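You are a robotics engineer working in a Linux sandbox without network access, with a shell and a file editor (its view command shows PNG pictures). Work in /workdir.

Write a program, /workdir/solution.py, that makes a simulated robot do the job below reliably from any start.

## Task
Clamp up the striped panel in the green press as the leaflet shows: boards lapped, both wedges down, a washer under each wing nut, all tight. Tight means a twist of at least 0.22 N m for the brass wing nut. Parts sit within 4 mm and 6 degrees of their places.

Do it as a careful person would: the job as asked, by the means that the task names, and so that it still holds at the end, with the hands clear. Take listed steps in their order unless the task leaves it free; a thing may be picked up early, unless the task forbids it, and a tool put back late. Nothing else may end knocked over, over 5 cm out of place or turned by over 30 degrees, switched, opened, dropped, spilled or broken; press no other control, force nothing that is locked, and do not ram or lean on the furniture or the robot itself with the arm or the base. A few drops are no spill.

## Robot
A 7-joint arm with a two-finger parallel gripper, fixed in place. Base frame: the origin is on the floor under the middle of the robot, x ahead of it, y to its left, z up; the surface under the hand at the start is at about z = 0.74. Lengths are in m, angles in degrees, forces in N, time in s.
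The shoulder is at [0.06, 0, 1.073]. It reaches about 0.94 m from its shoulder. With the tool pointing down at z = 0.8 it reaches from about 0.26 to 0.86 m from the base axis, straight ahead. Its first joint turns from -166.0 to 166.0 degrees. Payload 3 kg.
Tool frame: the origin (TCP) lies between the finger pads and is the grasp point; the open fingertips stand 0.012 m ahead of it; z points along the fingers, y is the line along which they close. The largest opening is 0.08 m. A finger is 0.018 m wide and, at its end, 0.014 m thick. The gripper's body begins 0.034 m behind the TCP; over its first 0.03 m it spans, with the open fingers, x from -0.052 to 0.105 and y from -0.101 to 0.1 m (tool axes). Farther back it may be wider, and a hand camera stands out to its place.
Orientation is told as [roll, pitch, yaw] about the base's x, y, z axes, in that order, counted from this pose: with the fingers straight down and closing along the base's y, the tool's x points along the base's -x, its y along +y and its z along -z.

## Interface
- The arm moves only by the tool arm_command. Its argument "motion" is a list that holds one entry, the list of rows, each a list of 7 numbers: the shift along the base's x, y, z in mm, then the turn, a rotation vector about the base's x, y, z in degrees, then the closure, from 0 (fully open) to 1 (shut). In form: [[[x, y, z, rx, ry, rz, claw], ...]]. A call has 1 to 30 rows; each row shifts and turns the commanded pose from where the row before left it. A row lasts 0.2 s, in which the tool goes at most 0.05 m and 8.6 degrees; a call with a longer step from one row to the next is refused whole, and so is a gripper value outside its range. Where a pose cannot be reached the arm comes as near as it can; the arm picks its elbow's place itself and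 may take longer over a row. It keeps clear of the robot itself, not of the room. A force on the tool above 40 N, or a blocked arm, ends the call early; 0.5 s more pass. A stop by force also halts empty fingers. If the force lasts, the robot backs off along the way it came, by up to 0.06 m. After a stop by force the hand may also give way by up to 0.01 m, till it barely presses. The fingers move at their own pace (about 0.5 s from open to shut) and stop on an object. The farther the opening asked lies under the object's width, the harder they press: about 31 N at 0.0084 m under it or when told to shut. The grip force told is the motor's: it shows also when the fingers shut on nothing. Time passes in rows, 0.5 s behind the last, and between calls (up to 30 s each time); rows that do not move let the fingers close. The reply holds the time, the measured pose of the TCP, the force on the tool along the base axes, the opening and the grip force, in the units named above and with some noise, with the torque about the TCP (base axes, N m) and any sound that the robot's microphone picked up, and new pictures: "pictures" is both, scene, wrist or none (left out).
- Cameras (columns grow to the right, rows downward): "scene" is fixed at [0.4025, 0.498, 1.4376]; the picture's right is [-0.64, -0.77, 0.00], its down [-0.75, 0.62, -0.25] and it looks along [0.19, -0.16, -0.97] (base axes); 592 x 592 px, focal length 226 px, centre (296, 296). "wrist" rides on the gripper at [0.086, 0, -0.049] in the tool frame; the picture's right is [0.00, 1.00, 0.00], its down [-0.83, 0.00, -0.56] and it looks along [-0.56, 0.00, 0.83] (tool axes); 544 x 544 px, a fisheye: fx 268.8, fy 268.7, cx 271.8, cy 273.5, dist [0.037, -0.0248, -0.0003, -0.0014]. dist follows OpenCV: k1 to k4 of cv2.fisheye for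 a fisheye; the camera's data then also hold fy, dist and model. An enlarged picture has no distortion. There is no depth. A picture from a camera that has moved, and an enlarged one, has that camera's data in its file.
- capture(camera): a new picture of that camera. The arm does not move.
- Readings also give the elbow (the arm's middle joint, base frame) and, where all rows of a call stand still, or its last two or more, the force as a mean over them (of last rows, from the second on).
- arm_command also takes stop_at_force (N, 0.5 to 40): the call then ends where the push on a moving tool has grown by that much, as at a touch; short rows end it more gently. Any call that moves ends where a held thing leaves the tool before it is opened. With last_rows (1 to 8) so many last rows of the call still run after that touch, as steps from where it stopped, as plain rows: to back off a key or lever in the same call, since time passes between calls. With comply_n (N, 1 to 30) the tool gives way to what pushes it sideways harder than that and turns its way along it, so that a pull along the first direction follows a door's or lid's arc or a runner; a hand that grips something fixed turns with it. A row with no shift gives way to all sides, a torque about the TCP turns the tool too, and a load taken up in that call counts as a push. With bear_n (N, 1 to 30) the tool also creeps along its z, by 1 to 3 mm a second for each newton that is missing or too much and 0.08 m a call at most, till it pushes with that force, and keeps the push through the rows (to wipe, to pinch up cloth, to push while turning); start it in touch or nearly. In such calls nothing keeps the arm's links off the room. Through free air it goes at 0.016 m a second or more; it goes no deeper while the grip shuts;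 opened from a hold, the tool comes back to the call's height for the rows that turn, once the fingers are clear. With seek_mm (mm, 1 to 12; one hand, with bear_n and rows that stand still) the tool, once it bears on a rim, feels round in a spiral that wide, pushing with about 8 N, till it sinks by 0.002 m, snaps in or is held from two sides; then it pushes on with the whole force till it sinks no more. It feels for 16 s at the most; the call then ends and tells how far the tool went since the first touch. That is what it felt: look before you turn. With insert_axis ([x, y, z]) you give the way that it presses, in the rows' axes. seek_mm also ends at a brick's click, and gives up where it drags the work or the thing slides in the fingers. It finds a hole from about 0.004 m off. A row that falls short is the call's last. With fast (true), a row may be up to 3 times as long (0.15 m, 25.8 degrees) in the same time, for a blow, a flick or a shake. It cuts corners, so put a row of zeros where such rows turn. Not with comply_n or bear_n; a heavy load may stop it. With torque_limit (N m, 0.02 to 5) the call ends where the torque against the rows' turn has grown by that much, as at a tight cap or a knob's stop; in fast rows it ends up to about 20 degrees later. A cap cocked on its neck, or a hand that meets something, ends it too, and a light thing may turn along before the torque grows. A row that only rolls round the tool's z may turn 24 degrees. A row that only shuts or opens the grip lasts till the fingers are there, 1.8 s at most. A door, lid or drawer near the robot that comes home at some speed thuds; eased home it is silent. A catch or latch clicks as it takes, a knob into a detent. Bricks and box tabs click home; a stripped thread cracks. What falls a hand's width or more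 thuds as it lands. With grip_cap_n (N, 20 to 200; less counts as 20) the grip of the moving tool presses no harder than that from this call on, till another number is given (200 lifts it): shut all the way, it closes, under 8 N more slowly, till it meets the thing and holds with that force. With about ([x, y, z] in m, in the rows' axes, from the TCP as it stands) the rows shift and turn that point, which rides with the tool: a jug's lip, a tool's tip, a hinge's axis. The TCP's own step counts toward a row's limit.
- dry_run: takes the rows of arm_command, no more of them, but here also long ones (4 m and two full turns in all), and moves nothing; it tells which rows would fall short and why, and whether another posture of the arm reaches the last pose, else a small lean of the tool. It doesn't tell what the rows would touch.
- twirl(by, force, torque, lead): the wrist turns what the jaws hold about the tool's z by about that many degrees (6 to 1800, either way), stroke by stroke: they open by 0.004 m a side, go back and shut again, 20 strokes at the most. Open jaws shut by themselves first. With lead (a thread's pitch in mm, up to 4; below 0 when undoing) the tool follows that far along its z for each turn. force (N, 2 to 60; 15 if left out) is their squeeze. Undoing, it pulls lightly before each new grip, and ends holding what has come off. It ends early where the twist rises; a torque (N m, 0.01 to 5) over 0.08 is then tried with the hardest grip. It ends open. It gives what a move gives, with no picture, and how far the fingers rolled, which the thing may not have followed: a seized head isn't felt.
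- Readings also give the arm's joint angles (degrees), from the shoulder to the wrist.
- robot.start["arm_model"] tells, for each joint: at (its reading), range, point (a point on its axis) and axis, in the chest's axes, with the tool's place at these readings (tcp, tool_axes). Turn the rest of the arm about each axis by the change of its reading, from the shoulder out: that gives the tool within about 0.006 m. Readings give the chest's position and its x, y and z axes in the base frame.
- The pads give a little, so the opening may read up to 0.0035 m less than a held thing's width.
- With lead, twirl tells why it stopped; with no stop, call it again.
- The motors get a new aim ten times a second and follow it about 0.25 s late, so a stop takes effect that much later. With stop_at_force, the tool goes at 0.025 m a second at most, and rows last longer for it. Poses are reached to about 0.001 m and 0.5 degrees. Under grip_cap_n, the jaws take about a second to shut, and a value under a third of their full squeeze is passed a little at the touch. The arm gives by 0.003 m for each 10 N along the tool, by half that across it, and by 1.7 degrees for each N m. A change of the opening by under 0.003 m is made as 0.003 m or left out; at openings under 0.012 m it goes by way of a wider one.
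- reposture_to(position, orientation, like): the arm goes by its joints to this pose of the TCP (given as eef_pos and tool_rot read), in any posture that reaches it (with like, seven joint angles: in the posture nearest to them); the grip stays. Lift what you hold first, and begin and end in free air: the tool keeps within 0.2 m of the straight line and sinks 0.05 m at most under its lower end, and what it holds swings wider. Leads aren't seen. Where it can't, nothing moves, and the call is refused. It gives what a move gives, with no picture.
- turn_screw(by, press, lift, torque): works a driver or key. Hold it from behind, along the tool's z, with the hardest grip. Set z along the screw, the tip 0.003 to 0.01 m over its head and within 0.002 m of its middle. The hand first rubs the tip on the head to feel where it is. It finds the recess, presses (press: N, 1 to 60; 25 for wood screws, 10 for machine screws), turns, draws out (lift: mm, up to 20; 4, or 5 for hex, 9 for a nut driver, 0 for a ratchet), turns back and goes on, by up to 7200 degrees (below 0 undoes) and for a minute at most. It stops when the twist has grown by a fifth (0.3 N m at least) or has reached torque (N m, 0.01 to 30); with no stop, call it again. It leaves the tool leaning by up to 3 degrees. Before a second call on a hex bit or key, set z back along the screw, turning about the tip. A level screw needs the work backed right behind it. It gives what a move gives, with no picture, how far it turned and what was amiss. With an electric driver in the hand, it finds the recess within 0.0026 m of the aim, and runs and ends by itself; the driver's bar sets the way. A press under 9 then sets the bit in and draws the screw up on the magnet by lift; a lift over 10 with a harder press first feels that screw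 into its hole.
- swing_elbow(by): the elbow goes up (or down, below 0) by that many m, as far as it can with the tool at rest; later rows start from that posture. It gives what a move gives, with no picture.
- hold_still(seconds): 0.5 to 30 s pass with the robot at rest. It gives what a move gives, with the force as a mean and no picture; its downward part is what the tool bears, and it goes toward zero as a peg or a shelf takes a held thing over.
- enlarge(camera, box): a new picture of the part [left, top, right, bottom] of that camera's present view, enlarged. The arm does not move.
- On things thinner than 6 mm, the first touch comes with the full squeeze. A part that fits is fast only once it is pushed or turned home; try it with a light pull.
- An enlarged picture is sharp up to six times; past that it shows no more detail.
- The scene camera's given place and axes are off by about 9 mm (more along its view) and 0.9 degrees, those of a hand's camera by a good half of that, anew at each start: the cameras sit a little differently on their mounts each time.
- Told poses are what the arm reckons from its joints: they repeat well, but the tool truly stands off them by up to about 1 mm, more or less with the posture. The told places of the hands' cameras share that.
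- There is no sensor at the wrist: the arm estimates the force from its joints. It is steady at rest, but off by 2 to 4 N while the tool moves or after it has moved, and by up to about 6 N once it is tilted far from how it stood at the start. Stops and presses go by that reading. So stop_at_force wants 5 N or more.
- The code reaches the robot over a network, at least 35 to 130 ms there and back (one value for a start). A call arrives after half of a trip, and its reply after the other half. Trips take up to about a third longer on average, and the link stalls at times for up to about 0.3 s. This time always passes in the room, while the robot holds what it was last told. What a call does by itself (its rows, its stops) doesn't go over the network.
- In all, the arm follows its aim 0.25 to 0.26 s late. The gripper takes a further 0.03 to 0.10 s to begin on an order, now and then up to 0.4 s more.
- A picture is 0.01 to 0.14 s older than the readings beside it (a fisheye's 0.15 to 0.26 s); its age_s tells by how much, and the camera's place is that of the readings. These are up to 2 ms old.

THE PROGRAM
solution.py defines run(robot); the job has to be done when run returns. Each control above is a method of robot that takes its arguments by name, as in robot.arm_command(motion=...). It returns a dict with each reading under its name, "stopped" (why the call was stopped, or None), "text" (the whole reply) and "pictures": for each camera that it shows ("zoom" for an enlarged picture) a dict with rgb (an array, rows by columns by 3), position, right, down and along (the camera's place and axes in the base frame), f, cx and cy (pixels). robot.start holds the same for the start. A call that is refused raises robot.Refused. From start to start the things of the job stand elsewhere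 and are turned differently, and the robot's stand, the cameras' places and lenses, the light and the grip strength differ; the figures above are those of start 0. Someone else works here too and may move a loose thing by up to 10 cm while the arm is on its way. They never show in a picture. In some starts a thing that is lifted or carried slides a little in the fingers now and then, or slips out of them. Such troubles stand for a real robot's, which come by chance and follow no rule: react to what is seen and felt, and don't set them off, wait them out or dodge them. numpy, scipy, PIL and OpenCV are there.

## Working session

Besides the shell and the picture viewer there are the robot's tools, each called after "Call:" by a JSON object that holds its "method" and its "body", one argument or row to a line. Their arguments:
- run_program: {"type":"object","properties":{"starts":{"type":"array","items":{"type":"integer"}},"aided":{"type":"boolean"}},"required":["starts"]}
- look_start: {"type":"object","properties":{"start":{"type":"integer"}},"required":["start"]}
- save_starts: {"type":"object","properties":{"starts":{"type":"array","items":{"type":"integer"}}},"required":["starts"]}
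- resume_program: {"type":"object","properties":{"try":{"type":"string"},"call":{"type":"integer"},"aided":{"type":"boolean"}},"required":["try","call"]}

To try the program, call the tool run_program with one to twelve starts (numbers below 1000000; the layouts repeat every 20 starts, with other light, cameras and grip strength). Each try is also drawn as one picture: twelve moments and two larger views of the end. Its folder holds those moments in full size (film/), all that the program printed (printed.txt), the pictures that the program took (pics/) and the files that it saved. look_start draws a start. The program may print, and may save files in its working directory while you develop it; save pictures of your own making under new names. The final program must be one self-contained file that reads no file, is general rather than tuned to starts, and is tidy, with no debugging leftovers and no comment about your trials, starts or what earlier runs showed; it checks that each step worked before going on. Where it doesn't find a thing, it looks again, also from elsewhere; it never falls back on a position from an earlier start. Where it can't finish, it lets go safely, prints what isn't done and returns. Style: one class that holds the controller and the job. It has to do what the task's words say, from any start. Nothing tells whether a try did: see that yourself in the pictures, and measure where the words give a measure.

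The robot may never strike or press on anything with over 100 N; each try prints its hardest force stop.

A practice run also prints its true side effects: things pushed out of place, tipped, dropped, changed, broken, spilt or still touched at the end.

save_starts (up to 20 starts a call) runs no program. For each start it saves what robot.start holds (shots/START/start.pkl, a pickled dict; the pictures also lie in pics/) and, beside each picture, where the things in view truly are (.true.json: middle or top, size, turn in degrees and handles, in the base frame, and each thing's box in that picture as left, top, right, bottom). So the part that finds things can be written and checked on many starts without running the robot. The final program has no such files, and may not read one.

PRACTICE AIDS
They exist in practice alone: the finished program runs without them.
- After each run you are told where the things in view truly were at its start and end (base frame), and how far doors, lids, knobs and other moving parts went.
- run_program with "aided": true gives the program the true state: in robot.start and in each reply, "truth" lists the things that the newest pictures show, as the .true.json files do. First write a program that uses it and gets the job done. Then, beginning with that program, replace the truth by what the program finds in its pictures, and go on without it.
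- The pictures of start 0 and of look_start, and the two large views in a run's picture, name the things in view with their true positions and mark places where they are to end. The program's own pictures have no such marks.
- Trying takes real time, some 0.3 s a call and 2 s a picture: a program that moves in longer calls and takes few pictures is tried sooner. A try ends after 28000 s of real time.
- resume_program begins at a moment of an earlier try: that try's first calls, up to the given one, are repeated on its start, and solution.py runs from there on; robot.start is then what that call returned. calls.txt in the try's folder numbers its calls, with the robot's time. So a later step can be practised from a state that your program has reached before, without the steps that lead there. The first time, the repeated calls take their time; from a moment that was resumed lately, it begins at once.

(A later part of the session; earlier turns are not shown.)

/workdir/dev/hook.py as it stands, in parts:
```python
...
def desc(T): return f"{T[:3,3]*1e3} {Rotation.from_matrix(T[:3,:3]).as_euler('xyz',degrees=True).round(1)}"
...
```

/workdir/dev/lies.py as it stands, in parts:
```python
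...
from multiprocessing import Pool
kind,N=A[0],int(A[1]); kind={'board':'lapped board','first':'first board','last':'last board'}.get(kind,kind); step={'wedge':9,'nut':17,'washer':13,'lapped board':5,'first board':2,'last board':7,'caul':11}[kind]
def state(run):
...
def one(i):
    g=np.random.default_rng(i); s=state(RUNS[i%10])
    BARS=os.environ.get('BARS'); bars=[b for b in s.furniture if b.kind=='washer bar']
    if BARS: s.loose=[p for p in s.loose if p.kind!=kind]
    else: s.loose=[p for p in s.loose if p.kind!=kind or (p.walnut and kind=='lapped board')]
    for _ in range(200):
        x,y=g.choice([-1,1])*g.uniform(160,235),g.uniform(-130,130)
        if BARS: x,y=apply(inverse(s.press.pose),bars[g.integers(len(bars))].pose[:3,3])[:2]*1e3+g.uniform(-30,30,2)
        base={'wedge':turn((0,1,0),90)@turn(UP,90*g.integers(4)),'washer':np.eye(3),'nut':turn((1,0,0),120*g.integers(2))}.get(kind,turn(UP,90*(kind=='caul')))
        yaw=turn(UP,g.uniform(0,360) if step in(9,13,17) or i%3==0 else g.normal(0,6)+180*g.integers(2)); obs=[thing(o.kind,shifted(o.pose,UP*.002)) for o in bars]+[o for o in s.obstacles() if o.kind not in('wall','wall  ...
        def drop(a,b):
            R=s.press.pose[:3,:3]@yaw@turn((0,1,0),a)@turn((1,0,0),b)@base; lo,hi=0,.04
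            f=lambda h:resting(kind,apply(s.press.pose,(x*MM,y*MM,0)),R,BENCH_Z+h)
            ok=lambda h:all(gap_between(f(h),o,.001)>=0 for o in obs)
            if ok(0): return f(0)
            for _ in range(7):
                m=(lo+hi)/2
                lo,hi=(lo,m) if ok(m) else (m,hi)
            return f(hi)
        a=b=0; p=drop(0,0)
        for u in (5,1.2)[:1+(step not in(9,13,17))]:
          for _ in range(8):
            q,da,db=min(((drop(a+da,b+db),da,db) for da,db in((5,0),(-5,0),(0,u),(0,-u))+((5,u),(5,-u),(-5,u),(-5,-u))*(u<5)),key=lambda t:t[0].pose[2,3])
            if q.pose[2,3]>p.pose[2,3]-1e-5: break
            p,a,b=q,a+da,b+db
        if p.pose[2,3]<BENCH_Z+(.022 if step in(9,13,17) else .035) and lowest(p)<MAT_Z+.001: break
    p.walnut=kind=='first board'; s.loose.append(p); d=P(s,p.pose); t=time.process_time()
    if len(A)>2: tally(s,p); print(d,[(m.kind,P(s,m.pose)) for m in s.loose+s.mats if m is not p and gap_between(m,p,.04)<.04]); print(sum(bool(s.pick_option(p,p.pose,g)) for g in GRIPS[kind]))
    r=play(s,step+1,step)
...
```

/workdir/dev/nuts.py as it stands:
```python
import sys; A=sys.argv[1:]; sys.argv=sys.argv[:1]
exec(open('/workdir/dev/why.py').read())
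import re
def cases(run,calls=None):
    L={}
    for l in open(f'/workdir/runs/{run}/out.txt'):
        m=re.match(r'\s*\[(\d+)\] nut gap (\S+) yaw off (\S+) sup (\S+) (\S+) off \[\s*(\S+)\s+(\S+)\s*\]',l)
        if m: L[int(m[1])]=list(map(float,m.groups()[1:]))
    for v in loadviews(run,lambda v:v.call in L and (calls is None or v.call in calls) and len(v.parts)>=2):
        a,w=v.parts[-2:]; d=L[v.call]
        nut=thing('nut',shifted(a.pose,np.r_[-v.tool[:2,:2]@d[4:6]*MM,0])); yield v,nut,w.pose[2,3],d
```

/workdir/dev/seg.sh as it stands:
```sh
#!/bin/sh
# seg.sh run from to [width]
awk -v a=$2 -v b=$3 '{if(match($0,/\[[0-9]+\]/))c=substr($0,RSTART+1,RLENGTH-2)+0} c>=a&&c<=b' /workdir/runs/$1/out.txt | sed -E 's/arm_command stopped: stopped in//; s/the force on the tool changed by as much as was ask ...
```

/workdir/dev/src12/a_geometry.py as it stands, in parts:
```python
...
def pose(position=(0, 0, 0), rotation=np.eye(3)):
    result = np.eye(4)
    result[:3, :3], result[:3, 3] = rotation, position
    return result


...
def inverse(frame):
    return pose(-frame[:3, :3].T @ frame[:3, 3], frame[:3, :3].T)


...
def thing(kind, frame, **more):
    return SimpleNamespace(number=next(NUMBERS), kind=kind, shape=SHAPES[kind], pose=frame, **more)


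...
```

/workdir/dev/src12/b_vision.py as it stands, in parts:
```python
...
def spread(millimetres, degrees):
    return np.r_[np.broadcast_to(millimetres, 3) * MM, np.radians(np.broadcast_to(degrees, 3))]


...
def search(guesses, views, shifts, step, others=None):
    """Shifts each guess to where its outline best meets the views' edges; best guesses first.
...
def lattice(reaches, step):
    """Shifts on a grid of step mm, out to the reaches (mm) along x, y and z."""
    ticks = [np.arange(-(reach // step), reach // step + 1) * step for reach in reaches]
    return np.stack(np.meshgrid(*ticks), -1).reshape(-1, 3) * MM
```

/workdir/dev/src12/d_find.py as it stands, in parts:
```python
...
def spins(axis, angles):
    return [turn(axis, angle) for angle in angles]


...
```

Call:
{"method": "resume_program", "body": {
  "try": "043_start150",
  "call": 444
}}

```text
start 150: the program crashed; ended at 736 s after 39 calls; force stops 1, the hardest at 116 N; side effects: bp wedge1 is still touched; picture: runs/045_start150/film.png
truly, at the start (base frame, m): walnut edge board middle [0.219, 0.621, 0.755], turned -45.0 degrees; pale lapped board middle [0.049, 0.78, 0.751], turned -44.0 degrees; walnut lapped board middle [-0.034, 0.549, 0.755], turned -163.0 degrees; pale lapped board middle [0.174, 0.667, 0.755], turned -45.0 degrees; walnut lapped board middle [0.129, 0.712, 0.755], turned -45.0 degrees; pale edge board middle [0.035, 0.625, 0.755], turned 45.0 degrees; beech wedge middle [0.075, 0.503, 0.774], turned -112.0 degrees; beech wedge middle [0.067, 0.445, 0.774], turned -13.0 degrees; oak caul middle [0.476, 0.267, 0.756], turned 43.0 degrees; thick washer middle [0.631, 0.131, 0.758], turned -47.0 degrees; oak caul middle [0.508,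 0.232, 0.756], turned 43.0 degrees; thick washer middle [0.66, 0.158, 0.758], turned -47.0 degrees; oak caul middle [0.541, 0.197, 0.756], turned 43.0 degrees; thick washer middle [0.689, 0.185, 0.758], turned -47.0 degrees; oak caul middle [0.574, 0.162, 0.756], turned 43.0 degrees; thick washer middle [0.718, 0.212, 0.758], turned -47.0 degrees
truly, at the end (base frame, m): walnut edge board middle [0.27, 0.486, 0.783], turned -44.0 degrees; pale lapped board middle [0.334, 0.424, 0.783], turned -44.0 degrees; walnut lapped board middle [0.313, 0.445, 0.783], turned -44.0 degrees; pale lapped board middle [0.292, 0.466, 0.783], turned -44.0 degrees; walnut lapped board middle [0.356, 0.403, 0.783], turned -44.0 degrees; pale edge board middle [0.379, 0.382, 0.783], turned -44.0 degrees; beech wedge middle [0.416, 0.377, 0.786], turned 136.0 degrees; beech wedge middle [0.065, 0.448, 0.774], turned -14.0 degrees; oak caul middle [0.476, 0.267, 0.756], turned 43.0 degrees; thick washer middle [0.631, 0.131, 0.758], turned -47.0 degrees; oak caul middle [0.291, 0.388, 0.768], turned 136.0 degrees; thick washer middle [0.66, 0.158, 0.758], turned -47.0 degrees; oak caul middle [0.37, 0.468, 0.768], turned 136.0 degrees; thick washer middle [0.689, 0.185, 0.758], turned -47.0 degrees; oak caul middle [0.574, 0.162, 0.756], turned 43.0 degrees; thick washer middle [0.718, 0.212, 0.758], turned -47.0 degrees
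cap40 t at 116 N  [0.0682, 0.4443, 0.7951] [-0.2, 0.4, 76.7] 0.0248 24.0 692.2 [1.22, 0.3, 2.61]
-4.0 ['0.0/-1 ', '0.1/-0 ', '0.4/-0 ', '0.0/0 '] 0.0251 23.9
-3.5 ['0.1/-1 ', '0.1/-1 ', '0.0/-1 ', '0.1/-1 '] 0.0251 24.1
-3.0 ['0.1/-0 ', '0.3/-1 ', '0.3/1 ', '0.1/-0 '] 0.0254 24.4
Traceback (most recent call last):
  File "solution.py", line 15, in run
    r=robot.arm_command(motion=[[[d[0],d[1],d[2]+3,*w,O],[0,0,-3,0,0,0,O],[0,0,0,0,0,0,O]]]); z=r['eef_pos'][2]
Refused: row 1 steps farther than a row can; nothing moved
```

```bash
cd /workdir; cat > solution.py <<'E'
import numpy as np
from scipy.spatial.transform import Rotation as Ro
def run(robot):
    s=robot.start; p0=np.array(s['eef_pos']); r0=np.array(s['tool_rot']); g=np.random.default_rng(0)
    O=1-35.2/80; E=lambda r:Ro.from_euler('xyz',r,degrees=True)
    def shut(claws=(1.,1.),**k):
        r=robot.arm_command(motion=[[[0,0,0,0,0,0,c] for c in claws]],**k)
        return r,(r['stopped'] or '')[55:66]+str([v for k,v in r.items() if 'hardest press' in k] or '')
    for c in(1-22/80,1.):
        r,t=shut((c,c)); print('step',t,r['eef_pos'],r['tool_rot'],r['gripper_width'],r['gripper_force'],r['time_s'],r['mean force'])
    a=np.radians(r0[2]); ey=np.array([-np.sin(a),np.cos(a),0])
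    for dz in np.arange(-2,4.1,.5):
        out=[]
        for i in range(8):
            r=robot.arm_command(motion=[[[0,0,0,0,0,0,O]]*2])
            d=(p0-r['eef_pos'])*1e3+(0,0,dz+g.uniform(-.25,.25))+ey*(.3 if i%2 else -.3); w=(E(r0+(0,0,g.uniform(-.5,.5)))*E(r['tool_rot']).inv()).as_rotvec(degrees=True)
            r=robot.arm_command(motion=[[[d[0],d[1],d[2]+3,*w,O],[0,0,-3,0,0,0,O],[0,0,0,0,0,0,O]]]); z=r['eef_pos'][2]
            r,t=shut(); out.append('%.1f%s'%((r['eef_pos'][2]-z)*1e3,t))
        print(dz,*out,r['gripper_width'],r['gripper_force'])
E
```

```text
(no output)
```

Call:
{"method": "resume_program", "body": {
  "try": "043_start150",
  "call": 444
}}

```text
start 150: the program ran to its end; ended at 1061 s after 314 calls; force stops 0; side effects: bp wedge1 is still touched; picture: runs/046_start150/film.png
truly, at the start (base frame, m): walnut edge board middle [0.219, 0.621, 0.755], turned -45.0 degrees; pale lapped board middle [0.049, 0.78, 0.751], turned -44.0 degrees; walnut lapped board middle [-0.034, 0.549, 0.755], turned -163.0 degrees; pale lapped board middle [0.174, 0.667, 0.755], turned -45.0 degrees; walnut lapped board middle [0.129, 0.712, 0.755], turned -45.0 degrees; pale edge board middle [0.035, 0.625, 0.755], turned 45.0 degrees; beech wedge middle [0.075, 0.503, 0.774], turned -112.0 degrees; beech wedge middle [0.067, 0.445, 0.774], turned -13.0 degrees; oak caul middle [0.476, 0.267, 0.756], turned 43.0 degrees; thick washer middle [0.631, 0.131, 0.758], turned -47.0 degrees; oak caul middle [0.508, 0.232, 0.756], turned 43.0 degrees; thick washer middle [0.66, 0.158, 0.758], turned -47.0 degrees; oak caul middle [0.541, 0.197, 0.756], turned 43.0 degrees; thick washer middle [0.689, 0.185, 0.758], turned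 -47.0 degrees; oak caul middle [0.574, 0.162, 0.756], turned 43.0 degrees; thick washer middle [0.718, 0.212, 0.758], turned -47.0 degrees
truly, at the end (base frame, m): walnut edge board middle [0.27, 0.486, 0.783], turned -44.0 degrees; pale lapped board middle [0.334, 0.424, 0.783], turned -44.0 degrees; walnut lapped board middle [0.313, 0.445, 0.783], turned -44.0 degrees; pale lapped board middle [0.292, 0.466, 0.783], turned -44.0 degrees; walnut lapped board middle [0.356, 0.403, 0.783], turned -44.0 degrees; pale edge board middle [0.379, 0.382, 0.783], turned -44.0 degrees; beech wedge middle [0.416, 0.377, 0.786], turned 136.0 degrees; beech wedge middle [0.069, 0.446, 0.774], turned -14.0 degrees; oak caul middle [0.476, 0.267, 0.756], turned 43.0 degrees; thick washer middle [0.631, 0.131, 0.758], turned -47.0 degrees; oak caul middle [0.291, 0.388, 0.768], turned 136.0 degrees; thick washer middle [0.66, 0.158, 0.758], turned -47.0 degrees; oak caul middle [0.37, 0.468, 0.768], turned 136.0 degrees; thick washer middle [0.689, 0.185, 0.758], turned -47.0 degrees; oak caul middle [0.574, 0.162, 0.756], turned 43.0 degrees; thick washer middle [0.718, 0.212, 0.758], turned -47.0 degrees
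step  [0.0681, 0.4448, 0.794] [-0.1, 0.2, 76.3] 0.0251 18.8 692.6 [0.32, 0.16, 2.33]
step  [0.0681, 0.4449, 0.794] [-0.1, 0.1, 76.3] 0.0251 24.4 693.6 [-0.1, 0.15, 3.29]
-2.0 0.0 0.0 0.2 0.2 0.0 0.0 0.0 0.1 0.0251 24.4
-1.5 -0.1 0.1 0.0 -0.1 0.0 -0.2 0.0 0.1 0.0251 23.9
-1.0 0.0 -0.1 0.0 0.1 0.0 0.1 0.1 -0.1 0.0251 23.7
-0.5 0.1 0.1 0.0 0.0 0.1 0.0 -0.1 0.1 0.0251 24.4
0.0 -0.1 0.0 -0.1 -0.1 -0.1 -0.5 0.0 -0.1 0.0251 24.3
0.5 0.0 0.0 0.1 0.1 0.0 0.1 0.3 0.1 0.0251 24.0
1.0 0.0 0.1 0.1 0.0 0.0 0.0 0.0 -0.1 0.0248 24.5
1.5 -0.1 -0.1 0.0 0.0 0.0 0.0 0.2 0.0 0.0246 23.6
2.0 0.1 -0.1 0.1 0.0 0.0 -0.1 -0.1 0.1 0.0246 24.0
2.5 0.0 0.0 0.0 0.0 0.0 0.1 -0.3 0.0 0.0246 23.8
3.0 0.1 0.1 0.0 0.0 0.1 0.0 0.0 0.1 0.0246 23.8
3.5 0.0 0.0 -0.1 0.0 0.1 0.0 0.1 0.1 0.0246 23.8
4.0 -0.1 0.0 0.2 0.1 0.2 0.1 0.0 0.0 0.0246 23.8
```

```bash
cd /workdir
cat > /tmp/t3.py <<'E'
exec(open('/workdir/dev/nuts.py').read())
ims=[]
for v,nut,level,d in cases('043_start145',(806,813,823,835,905)):
    print(v.call,d)
    G=[thing('nut',pose(nut.pose[:3,3],sp)) for sp in spins(UP,range(0,180,4))]
    for g in G: g.pose[2,3]=level+NUT_OVER_WASHER+.0072
    G=search(G,[v],lattice((10,10,0),1),1,others=())[:3]
    for g in G:
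      for tilt in(.1,3,8):
        h=thing('nut',g.pose); fit(h,[v],reach=2,doubt=spread(3,(tilt,tilt,5)),play=EXACT); print('  ',tilt,'%.2f'%h.support,desc(inverse(v.tool)@h.pose@pose(rotation=FINGERS_DOWN)),'gap %.1f'%((h.pose[2,3]-level-NUT_OVER_WASHER)*1e3))
      break
E
python3 /tmp/t3.py; grep -h "nut gap" runs/03[79]*/out.txt runs/043*/out.txt | awk '{g=$4; s=$9; w=$10; b=(g>6.1?"high":(g>1?"mid":"low")); n[b]++; if(s<0.55)l[b]++; if(w<0.3)m[b]++} END{for(b in n)print b,n[b],l[b],m[b]}'; grep -H "nut gap" runs/03[79]*/out.txt runs/043*/out.txt | grep -v start145 | awk '$10<0.5 || $5>7.7' | sed -E 's/ +/ /g;s/runs.//;s/.out.txt//' | cut -c1-120 | head -40
```

```text
806 [-0.49, 7.0, 0.41, 0.23, -17.73, 0.48]
   0.1 0.36 [-8.22  1.2  14.14] [ -0.4   0.4 155.2] gap 5.8
   3 0.51 [-8.3   0.94 14.71] [ -0.9  -3.4 155.6] gap 5.3
   8 0.56 [-4.67  0.59 12.07] [ -1.7  -8.9 156.6] gap 7.9
813 [-1.27, 24.0, 0.23, 0.23, -5.83, 7.38]
   0.1 0.37 [-13.41  -4.02  29.63] [  0.2  -0.2 -11.7] gap 9.6
   3 0.42 [-13.85  -3.98  29.98] [  0.5  -3.  -12.1] gap 9.2
   8 0.72 [-14.17  -3.84  30.07] [  0.7 -11.5 -15.7] gap 9.1
823 [8.7, -13.0, 0.34, 0.7, 0.03, 1.35]
   0.1 0.37 [ 2.86 -1.22 31.1 ] [  0.1  -0.1 -14.4] gap 8.4
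   3 0.43 [ 2.93 -1.15 30.88] [  0.   -3.5 -14.6] gap 8.6
   8 0.54 [ 3.24 -1.11 30.41] [  0.6 -10.1 -15. ] gap 9.1
835 [8.8, -20.0, 0.32, 0.68, -0.12, 1.32]
   0.1 0.37 [ 3.23 -1.48 32.19] [  0.3  -0.2 -14.4] gap 8.3
   3 0.45 [ 3.91 -1.36 31.11] [  0.7  -4.4 -14.5] gap 9.4
   8 0.58 [ 3.38 -1.25 31.58] [  0.5 -11.6 -15.4] gap 8.9
905 [8.83, -21.0, 0.31, 0.71, 0.05, 1.23]
   0.1 0.29 [ 0.66 -1.81 32.62] [-0.2  0.1 -5.4] gap 6.9
   3 0.33 [ 1.91 -2.07 31.62] [ 2.1 -1.4 -5.2] gap 7.9
   8 0.36 [ 1.65 -2.04 31.88] [ 2.3 -3.4 -5.4] gap 7.7
high 139 13 
low 729 31 2
mid 260 11 
037_start116: [1282] nut gap -0.52 yaw off 3 sup 0.44 0.74 off [ 1.98 -0.2 ] tool off [-0.11 0.01]
037_start116: [1351] nut gap -1.00 yaw off 12 sup 0.48 0.73 off [1.18 0.11] tool off [-0.39 0.26]
037_start117: [1076] nut gap -0.21 yaw off -1 sup 0.46 0.73 off [ 1.18 -0.55] tool off [-0.18 -0.64]
037_start117: [1170] nut gap -0.48 yaw off 10 sup 0.46 0.75 off [ 1.73 -0.07] tool off [ 0.38 -0.03]
037_start117: [1198] nut gap 0.11 yaw off 12 sup 0.49 0.71 off [ 1.55 -0.23] tool off [-0.12 0.21]
039_start122: [867] nut gap 7.03 yaw off -2 sup 0.48 0.72 off [-0.11 -0.7 ] tool off [ 0.35 -0.36]
039_start122: [874] nut gap 6.14 yaw off 1 sup 0.46 0.72 off [-0.03 -0.79] tool off [-2.33 -0.51]
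039_start122: [909] nut gap 2.45 yaw off -1 sup 0.49 0.76 off [ 1.15 -1.03] tool off [ 0.35 -0.25]
039_start122: [1083] nut gap -0.71 yaw off 11 sup 0.49 0.75 off [ 1.14 -0.58] tool off [ 0.4 -0.39]
039_start122: [1149] nut gap -0.54 yaw off 12 sup 0.47 0.73 off [ 1.01 -0.09] tool off [-0.2 0.07]
039_start137: [997] nut gap -0.82 yaw off 12 sup 0.29 0.83 off [ 1.64 -1.05] tool off [-0.13 -0.34]
039_start137: [1018] nut gap -0.95 yaw off 10 sup 0.48 0.81 off [ 1.85 -0.37] tool off [-0.11 -0.13]
039_start137: [1088] nut gap -0.60 yaw off 13 sup 0.47 0.85 off [ 1.61 -0.18] tool off [-0.05 0.07]
039_start137: [1102] nut gap -0.54 yaw off 13 sup 0.47 0.83 off [ 1.71 -0.22] tool off [-0.05 -0.1 ]
039_start139: [1300] nut gap 2.29 yaw off -0 sup 0.43 0.38 off [ 2.81 -0.28] tool off [-0.19 -0.61]
039_start139: [1310] nut gap 2.34 yaw off -0 sup 0.40 0.37 off [ 3.05 -0.34] tool off [-0.1 -0.11]
039_start139: [1320] nut gap 2.57 yaw off -0 sup 0.40 0.36 off [ 3.02 -0.36] tool off [ 0.15 -0.18]
039_start139: [1330] nut gap 2.63 yaw off -0 sup 0.40 0.36 off [ 2.86 -0.35] tool off [0.05 0.03]
039_start139: [1350] nut gap 2.16 yaw off -0 sup 0.40 0.37 off [ 3. -0.34] tool off [-0.62 0.03]
```

```bash
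cd /workdir; cat dev/ed.py; sed -i "s/'nut':17,/'nut':19,/; s/step in(9,13,17)/step in(9,13,19)/g; s/step not in(9,13,17)/step not in(9,13,19)/" dev/lies.py; sed -i "s/g.uniform(160,235)/g.uniform(160,float(os.environ.get('XMAX',235)))/" dev/lies.py; time XMAX=205 python3 dev/lies.py nut 100 | cut -c1-200
```

```text
import glob
def F(k): return glob.glob(f'/workdir/src/{k}_*.py')[0] if len(k)==1 else k
def sub(f,a,b,n=1):
    f=F(f); s=open(f).read(); assert s.count(a)==1 or (n==0 and a in s),(f,s.count(a),a); open(f,'w').write(s.replace(a,b))
def swap(f,name,new):
    """replace a whole def (module level or method) by new text ('' deletes it)"""
    import re
    f=F(f); s=open(f).read(); m=re.search(r'^( *)def '+name+r'\(',s,re.M); ind=len(m.group(1))
    e=re.compile(r'\n+(?= {0,%d}\S)|\n*\Z'%ind).search(s,s.index('\n',m.end()))
    open(f,'w').write(s[:m.start()]+new.strip('\n')+s[e.start():] if new else s[:m.start()]+s[e.end():])
2 (0, 0) [173.45  81.69 -14.33] [   0.    0. -144.] n[push [ 8. 49.]][c7 r1.5 l0 t0 d0] 31.199897273000005
3 (-5, -30) [170.66  78.32  -9.74] [90.  -5.  33.9] n[push [ 0. 70.]][c61 r2.5 l12 t120 d1][c26 r2.7 l15 t44 d6] 17.927695938
4 (-5, -30) [183.02 123.82  -9.79] [  90.    -5.  -141.4] n[push [ 4. 35.]][c62 r1.7 l6 t120 d1][c21 r2.9 l51 t30 d0] 22.161545654999998
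5 (-5, 5) [196.36   3.98  -1.07] [125.   -5.   19.4] n:THERE IS NO WA 12.797831322999997
6 (15, -25) [-175.44  -34.05   -9.68] [95.  15.  -4.5] n:THERE IS NO WA 0.7260376490000056
10 (-25, -15) [169.35  85.4   -0.19] [ 105.   -25.  -175.4] n[push [-2. 20.]][c26 r2.7 l15 t44 d6] 5.768649436999993
11 (-5, -30) [-182.47   26.38   -9.89] [90.  -5.  53.3] n[push [ 0. 70.]][c63 r1.9 l27 t120 d0][c26 r2.5 l39 t44 d2] 21.590203323999987
13 (-10, -30) [198.49  80.86  -9.69] [ 90.  -10.   27.8] n[push [-33.  62.]][c62 r1.5 l21 t120 d0][c26 r2.7 l15 t44 d6] 13.630529556
14 (-20, -20) [-176.24   52.71   -8.6 ] [ -20.   -20.  -129.1] n:THERE IS NO WA 2.952057720000001
22 (0, 0) [ 168.99 -106.98  -14.25] [  0.    0.  165.4] n[push [-17. -10.]][c10 r2.4 l5 t0 d0] 26.543404761000005
23 (-10, -30) [-188.86  -96.56   -9.76] [  90.   -10.  -124.8] n[push [ 12. -69.]][c68 r1.4 l10 t120 d0][c26 r2.7 l15 t44 d6] 12.483520268000007
24 (-5, 0) [-178.23   19.43   -6.  ] [   0.    -5.  -156.9] n[push [-8. 18.]][c10 r3.2 l25 t0 d0] 19.644369276000006
25 (-5, -30) [-168.68  127.61  -10.26] [90.  -5.  43.7] n[push [36. 35.]][c61 r1.8 l0 t120 d0][c25 r3.3 l45 t38 d1] 40.23539443300001
27 (5, -30) [-174.11  -98.49   -9.93] [ 90.    5.  -24.8] n[push [18. -8.]][c24 r2.7 l45 t38 d1] 7.244543039999996
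28 (-5, -30) [199.82  69.08  -2.19] [90.  -5.  18.1] n[push [ 31. -16.]][c26 r2.7 l15 t44 d6] 31.01885450399999
29 (-5, -15) [182.78   5.    -5.78] [105.   -5.   46.5] n:THERE IS NO WA 3.779147247999987
30 (0, -20) [-179.3  -106.01   -6.86] [100.    0.  -78.2] n[push [ 17. -11.]][c26 r3.7 l42 t42 d0] 6.294994120000013
36 (-10, -30) [-177.92  102.39  -10.21] [  90.   -10.  -114.1] n[push [19.  7.]][c25 r3.4 l45 t38 d1] 5.663419266000005
37 (0, 15) [-189.77 -112.06   -6.38] [135.    0.  114.8] n[push [  8. -18.]][c61 r2.6 l12 t120 d1][c26 r2.7 l15 t44 d6] 8.863114526999965
38 (-20, 0) [-171.24   57.29  -11.39] [ -0.  -20.  -24.3] n[push [ 0. 70.]][c8 r3.0 l15 t0 d0] 12.360771099000033
39 (15, 10) [184.26 -94.68 -11.88] [  10.    15.  -151.5] n[push [-18. -10.]][c10 r1.1 l30 t0 d0] 22.90278469200001
45 (15, -25) [183.79  68.54  -9.48] [  95.    15.  -176.3] n:THERE IS NO WA 5.8613897560000225
46 (5, -30) [-199.62   -0.22   -2.03] [90.   5.  19.9] n[push [ -8. -18.]][c59 r1.2 l3 t120 d0][c20 r3.2 l57 t26 d1] 24.381251119999973
47 (35, -5) [-193.91   -9.05   -7.6 ] [ -5.   35.  -11.9] n:THERE IS NO WA 8.00475222199998
49 (-10, -30) [-186.7   -28.1   -10.27] [  90.   -10.  -123.9] n:THERE IS NO WA 5.537712671000008
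52 (-5, -30) [185.86   5.08 -10.28] [  90.    -5.  -161.9] n:THERE IS NO WA 5.41099645099996
53 (-10, -30) [192.36 -43.92  -9.57] [ 90.  -10.   37.7] n:THERE IS NO WA 3.216952634999984
54 (5, -30) [-183.34 -109.29   -1.85] [90.  5. 31.] n[push [ -5. -19.]][c27 r2.2 l21 t42 d6] 13.555292441999995
55 (5, 0) [199.18 -73.23  -0.22] [120.    5.  177.4] n[push [ 24. -26.]][c66 r2.0 l20 t120 d1][c22 r2.9 l51 t32 d1] 25.181188915999996
57 (-5, -30) [-181.07   88.72   -9.96] [ 90.   -5.  141.8] n:THERE IS NO WA 9.292624807999971
61 (-5, -30) [-194.74   44.49   -9.91] [ 90.   -5.  156.2] n:THERE IS NO WA 9.872676073000036
65 (5, -30) [-183.31  -32.55  -10.12] [ 90.   5. -21.] n:THERE IS NO WA 2.511792901999968
67 (0, 0) [-179.4   -49.85  -13.95] [ 0.   0.  31.9] n[push [ -0. -70.]][c8 r2.4 l0 t0 d0] 31.857547592000003
68 (5, -30) [-198.17   45.11   -2.18] [90.   5.  -8.7] n[push [-16. -12.]][c26 r2.7 l15 t44 d6] 14.839488465999978
69 (0, 0) [-183.72   94.88  -14.4 ] [  0.    0.  171.6] n[push [ 3. 20.]][c8 r3.2 l27 t0 d0] 17.395498240999984
74 (-5, -30) [-183.43   45.86   -1.87] [  90.    -5.  -156.7] n[push [-8. 18.]][c66 r2.8 l25 t120 d2][c25 r2.6 l42 t42 d0] 16.584842286000026
75 (40, 0) [166.9   42.7   -8.98] [ -0.   40.  -24.1] n[push [ 0. 50.]][c8 r2.0 l30 t0 d0] 12.61555462800004
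76 (-5, -30) [204.35  47.42  -1.94] [90.  -5.  28.1] n[push [ 6. 19.]][c23 r2.1 l30 t34 d4] 10.849416625000003
77 (-5, -30) [-184.8   -66.59   -9.94] [ 90.   -5.  114.7] n[push [  8. -18.]][c67 r2.0 l20 t120 d1][c26 r2.7 l15 t44 d6] 12.376919501999964
82 (15, -10) [198.47 -73.4   -6.51] [110.   15.  147.1] n:THERE IS NO WA 9.897951112999976
85 (5, -30) [181.24  -9.65  -9.85] [ 90.    5.  -43.1] n:THERE IS NO WA 11.348091173
86 (-15, 5) [167.89  30.04 -11.38] [  5.  -15.  132.6] n[push [ 0. 70.]][c5 r1.3 l15 t0 d0] 15.531273158999966
87 (5, 0) [195.26 -85.18  -0.39] [120.    5.  154.1] n[push [19.  7.]][c22 r2.2 l33 t30 d5] 13.178355844999999
88 (-10, -5) [191.64  49.01  -3.6 ] [ 115.   -10.  -121.5] n[push [  -0. -100.]][c65 r3.3 l45 t120 d0][c25 r1.7 l24 t40 d4] 19.828967746000046
96 (5, -30) [193.03  12.56  -1.91] [  90.     5.  -168.5] n[push [ 20. -98.]][c60 r2.2 l12 t120 d1][c22 r2.2 l33 t30 d5] 56.74903758800002
97 (5, -30) [-179.45    5.06   -9.94] [90.   5.  64.8] n:THERE IS NO WA 12.896015018000071
99 (5, -10) [185.43   3.09  -4.32] [ 110.     5.  -138.6] n:THERE IS NO WA 3.5040014549999796
Counter({(1, 0, False): 42, (1, 1, False): 18, (0, 0, True): 16, (2, 1, False): 13, (2, 0, False): 6, (0, 0, False): 5}) 56.74903758800002
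real	9m13.370s
user	17m38.415s
sys	0m11.802s
```

```bash
cd /workdir; sh dev/seg.sh 043_start141 1020 1420 190 | grep -v "press moved\|nut gap\|stroke\|torque\|insert\|none\|again" | sed -E 's/\.[0-9]*([] ])/\1/g; s/slack.*drop/d/; s/sup \[.*open/open/' | head -70
```

```text
== call 1022 t=1531 cpu=122 real=4733 nut
 plan nut [454 -162 -10 ] [0 -31 178] grip [1 -0 9 ] [180 15 -0] d 1 risk 1 cost 6 to [321 55 -6] [-0 -0 -90]
 [1030] row 10: the held thing left the tool; the commanded pose is [0.3854, -0.1994, 0] [1.4, 2.1, 3] [-0.29, 0.07, 0] 0.0
 [1030] extra: {'heard': 'thud'}
A try with the nut failed: the arm was stopped on its way: stopped in row 10: the held thing left the tool; the commanded pose is now the measured one.
[1057] nut30 nut [367 -130 4] [-180 -0 -163] sup 0 
 push nut [367 -130 4] [-180 -0 -163] to [348 -136 3] [-180 -0 -163] from [404 -119 1] [179 -0 -73]
[1071] nut31 nut [349 -135 4] [179 0 -163] sup 0 
 push nut [349 -135 4] [179 0 -163] to [330 -141 3] [-180 -0 -163] from [386 -124 1] [179 -0 -73]
[1083] nut32 nut [330 -140 4] [-179 0 16] sup 0 
 push nut [330 -140 4] [-179 0 16] to [350 -135 3] [180 0 16] from [293 -151 6] [166 -15 -72 ]
[1095] nut33 nut [345 -137 4] [-179 0 14] sup 0 
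 push nut [345 -137 4] [-179 0 14] to [365 -132 3] [180 0 14] from [307 -147 6] [166 -15 -74]
[1107] nut34 nut [361 -134 4] [-180 0 12] sup 0 
 push nut [361 -134 4] [-180 0 12] to [381 -129 3 ] [180 0 12] from [323 -142 6] [166 -15 -75]
[1119] nut35 nut [378 -131 4 ] [179 -0 -169 ] sup 0 
A try with the nut failed: the nut does not come to lie as it is needed.
 push nut [378 -131 4 ] [179 -0 -169] to [358 -135 3] [-180 -0 -169] from [416 -124 1] [179 -0 -79]
[1138] nut36 nut [359 -135 4] [179 -0 -168] sup 0 
 push nut [359 -135 4] [179 -0 -168] to [339 -139 3] [-180 -0 -168] from [396 -128 1] [179 -0 -78]
[1152] nut37 nut [340 -139 4] [179 0 -168] sup 0 
 push nut [340 -139 4] [179 0 -168] to [321 -143 3] [-180 -0 -168] from [378 -131 1] [179 -0 -78]
[1164] nut38 nut [322 -142 4] [179 -0 -169] sup 0 
 push nut [322 -142 4] [179 -0 -169] to [302 -146 3] [-180 -0 -169] from [362 -135 6 ] [168 -16 -77]
[1176] nut39 nut [303 -147 3] [179 -0 -167] sup 0 
 push nut [303 -147 3] [179 -0 -167] to [284 -151 3] [-180 -0 -167] from [343 -138 6] [168 -16 -75]
[1188] nut40 nut [284 -151 4] [179 -0 -165] sup 0 
A try with the nut failed: the nut does not come to lie as it is needed.
 push nut [284 -151 4] [179 -0 -165] to [265 -156 3] [-180 -0 -165] from [324 -141 6] [169 -17 -74]
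[1207] nut41 nut [266 -157 4] [179 -0 -164 ] sup 0 
 push nut [266 -157 4] [179 -0 -164 ] to [246 -162 3] [-180 -0 -164 ] from [305 -146 6] [169 -17 -72]
[1221] nut42 nut [248 -163 4] [179 0 -162] sup 0 
 push nut [248 -163 4] [179 0 -162] to [229 -169 3] [-180 -0 -162] from [286 -151 6] [170 -17 -71]
[1233] nut43 nut [230 -169 4] [-179 -1 -161] sup 0 
 push nut [230 -169 4] [-179 -1 -161] to [211 -176 4] [-180 -0 -161] from [268 -156 6 ] [170 -17 -69]
[1245] nut44 nut [212 -175 4] [179 -0 -160] sup 0 
 push nut [212 -175 4] [179 -0 -160] to [232 -175 3] [-180 -0 -160] from [174 -175 4] [178 -20 -89]
[1257] nut45 nut [229 -172 4] [-179 0 32] sup 0 
A try with the nut failed: the nut does not come to lie as it is needed.
 push nut [229 -172 4] [-179 0 32] to [210 -168 4 ] [180 0 32] from [262 -180 4 ] [178 20 76]
[1277] nut46 nut [212 -156 -3] [91 -19 34 ] sup 0 
 push nut [212 -156 -3] [91 -19 34 ] to [229 -144 -1] [119 0 28] from [180 -177 6 ] [167 -15 -54]
[1291] nut47 nut [222 -147 -3] [90 -19 35] sup 0 
 push nut [222 -147 -3] [90 -19 35] to [238 -135 -1] [119 0 30] from [191 -170 6] [166 -14 -52]
[1303] nut48 nut [232 -139 -3 ] [90 -19 37] sup 0 
 plan nut [232 -139 -3 ] [90 -19 37] grip [2 6 14] [0 -75 70] d 4 risk 1 cost 27 to [306 71 -1] [40 -13 14]
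 [1311] row 8: the held thing left the tool; the commanded pose is [0.403, -0.0484, 0] [-0.7, 3.7, 2] [-0.35, 0.07, 0] 0.0
A try with the nut failed: the arm was stopped on its way: stopped in row 8: the held thing left the tool; the commanded pose is now the measured one.
[1336] nut49 nut [264 -43 -3] [-89 -19 19] sup 0 
 plan nut [264 -43 -3] [-89 -19 19] grip [2 -7 9] [180 50 -70] d 0 risk 2 cost 17 to [306 71 -4] [-13 -4 160]
 [1350] in hand [-0 0 -0] [0 0 -0] open 37 
[1360] nut50 nut [305 73 -7] [-0 0 161] sup 0 
 plan nut [305 73 -7] [-0 0 161] grip [0 0 10] [180 0 157] d 0 risk 0 cost 0 to [-132 -56 63] [0 0 -75]
 [1374] in hand [-0 -0 0] [0 0 0] open 17 
 [1382] row 5: touch [0.3834, 0.3485, 0] [1.4, 2.1, 2] [-0.28, 0.16, 0] 0.0172
== call 1385 t=2259 cpu=266 real=5798 nut
```

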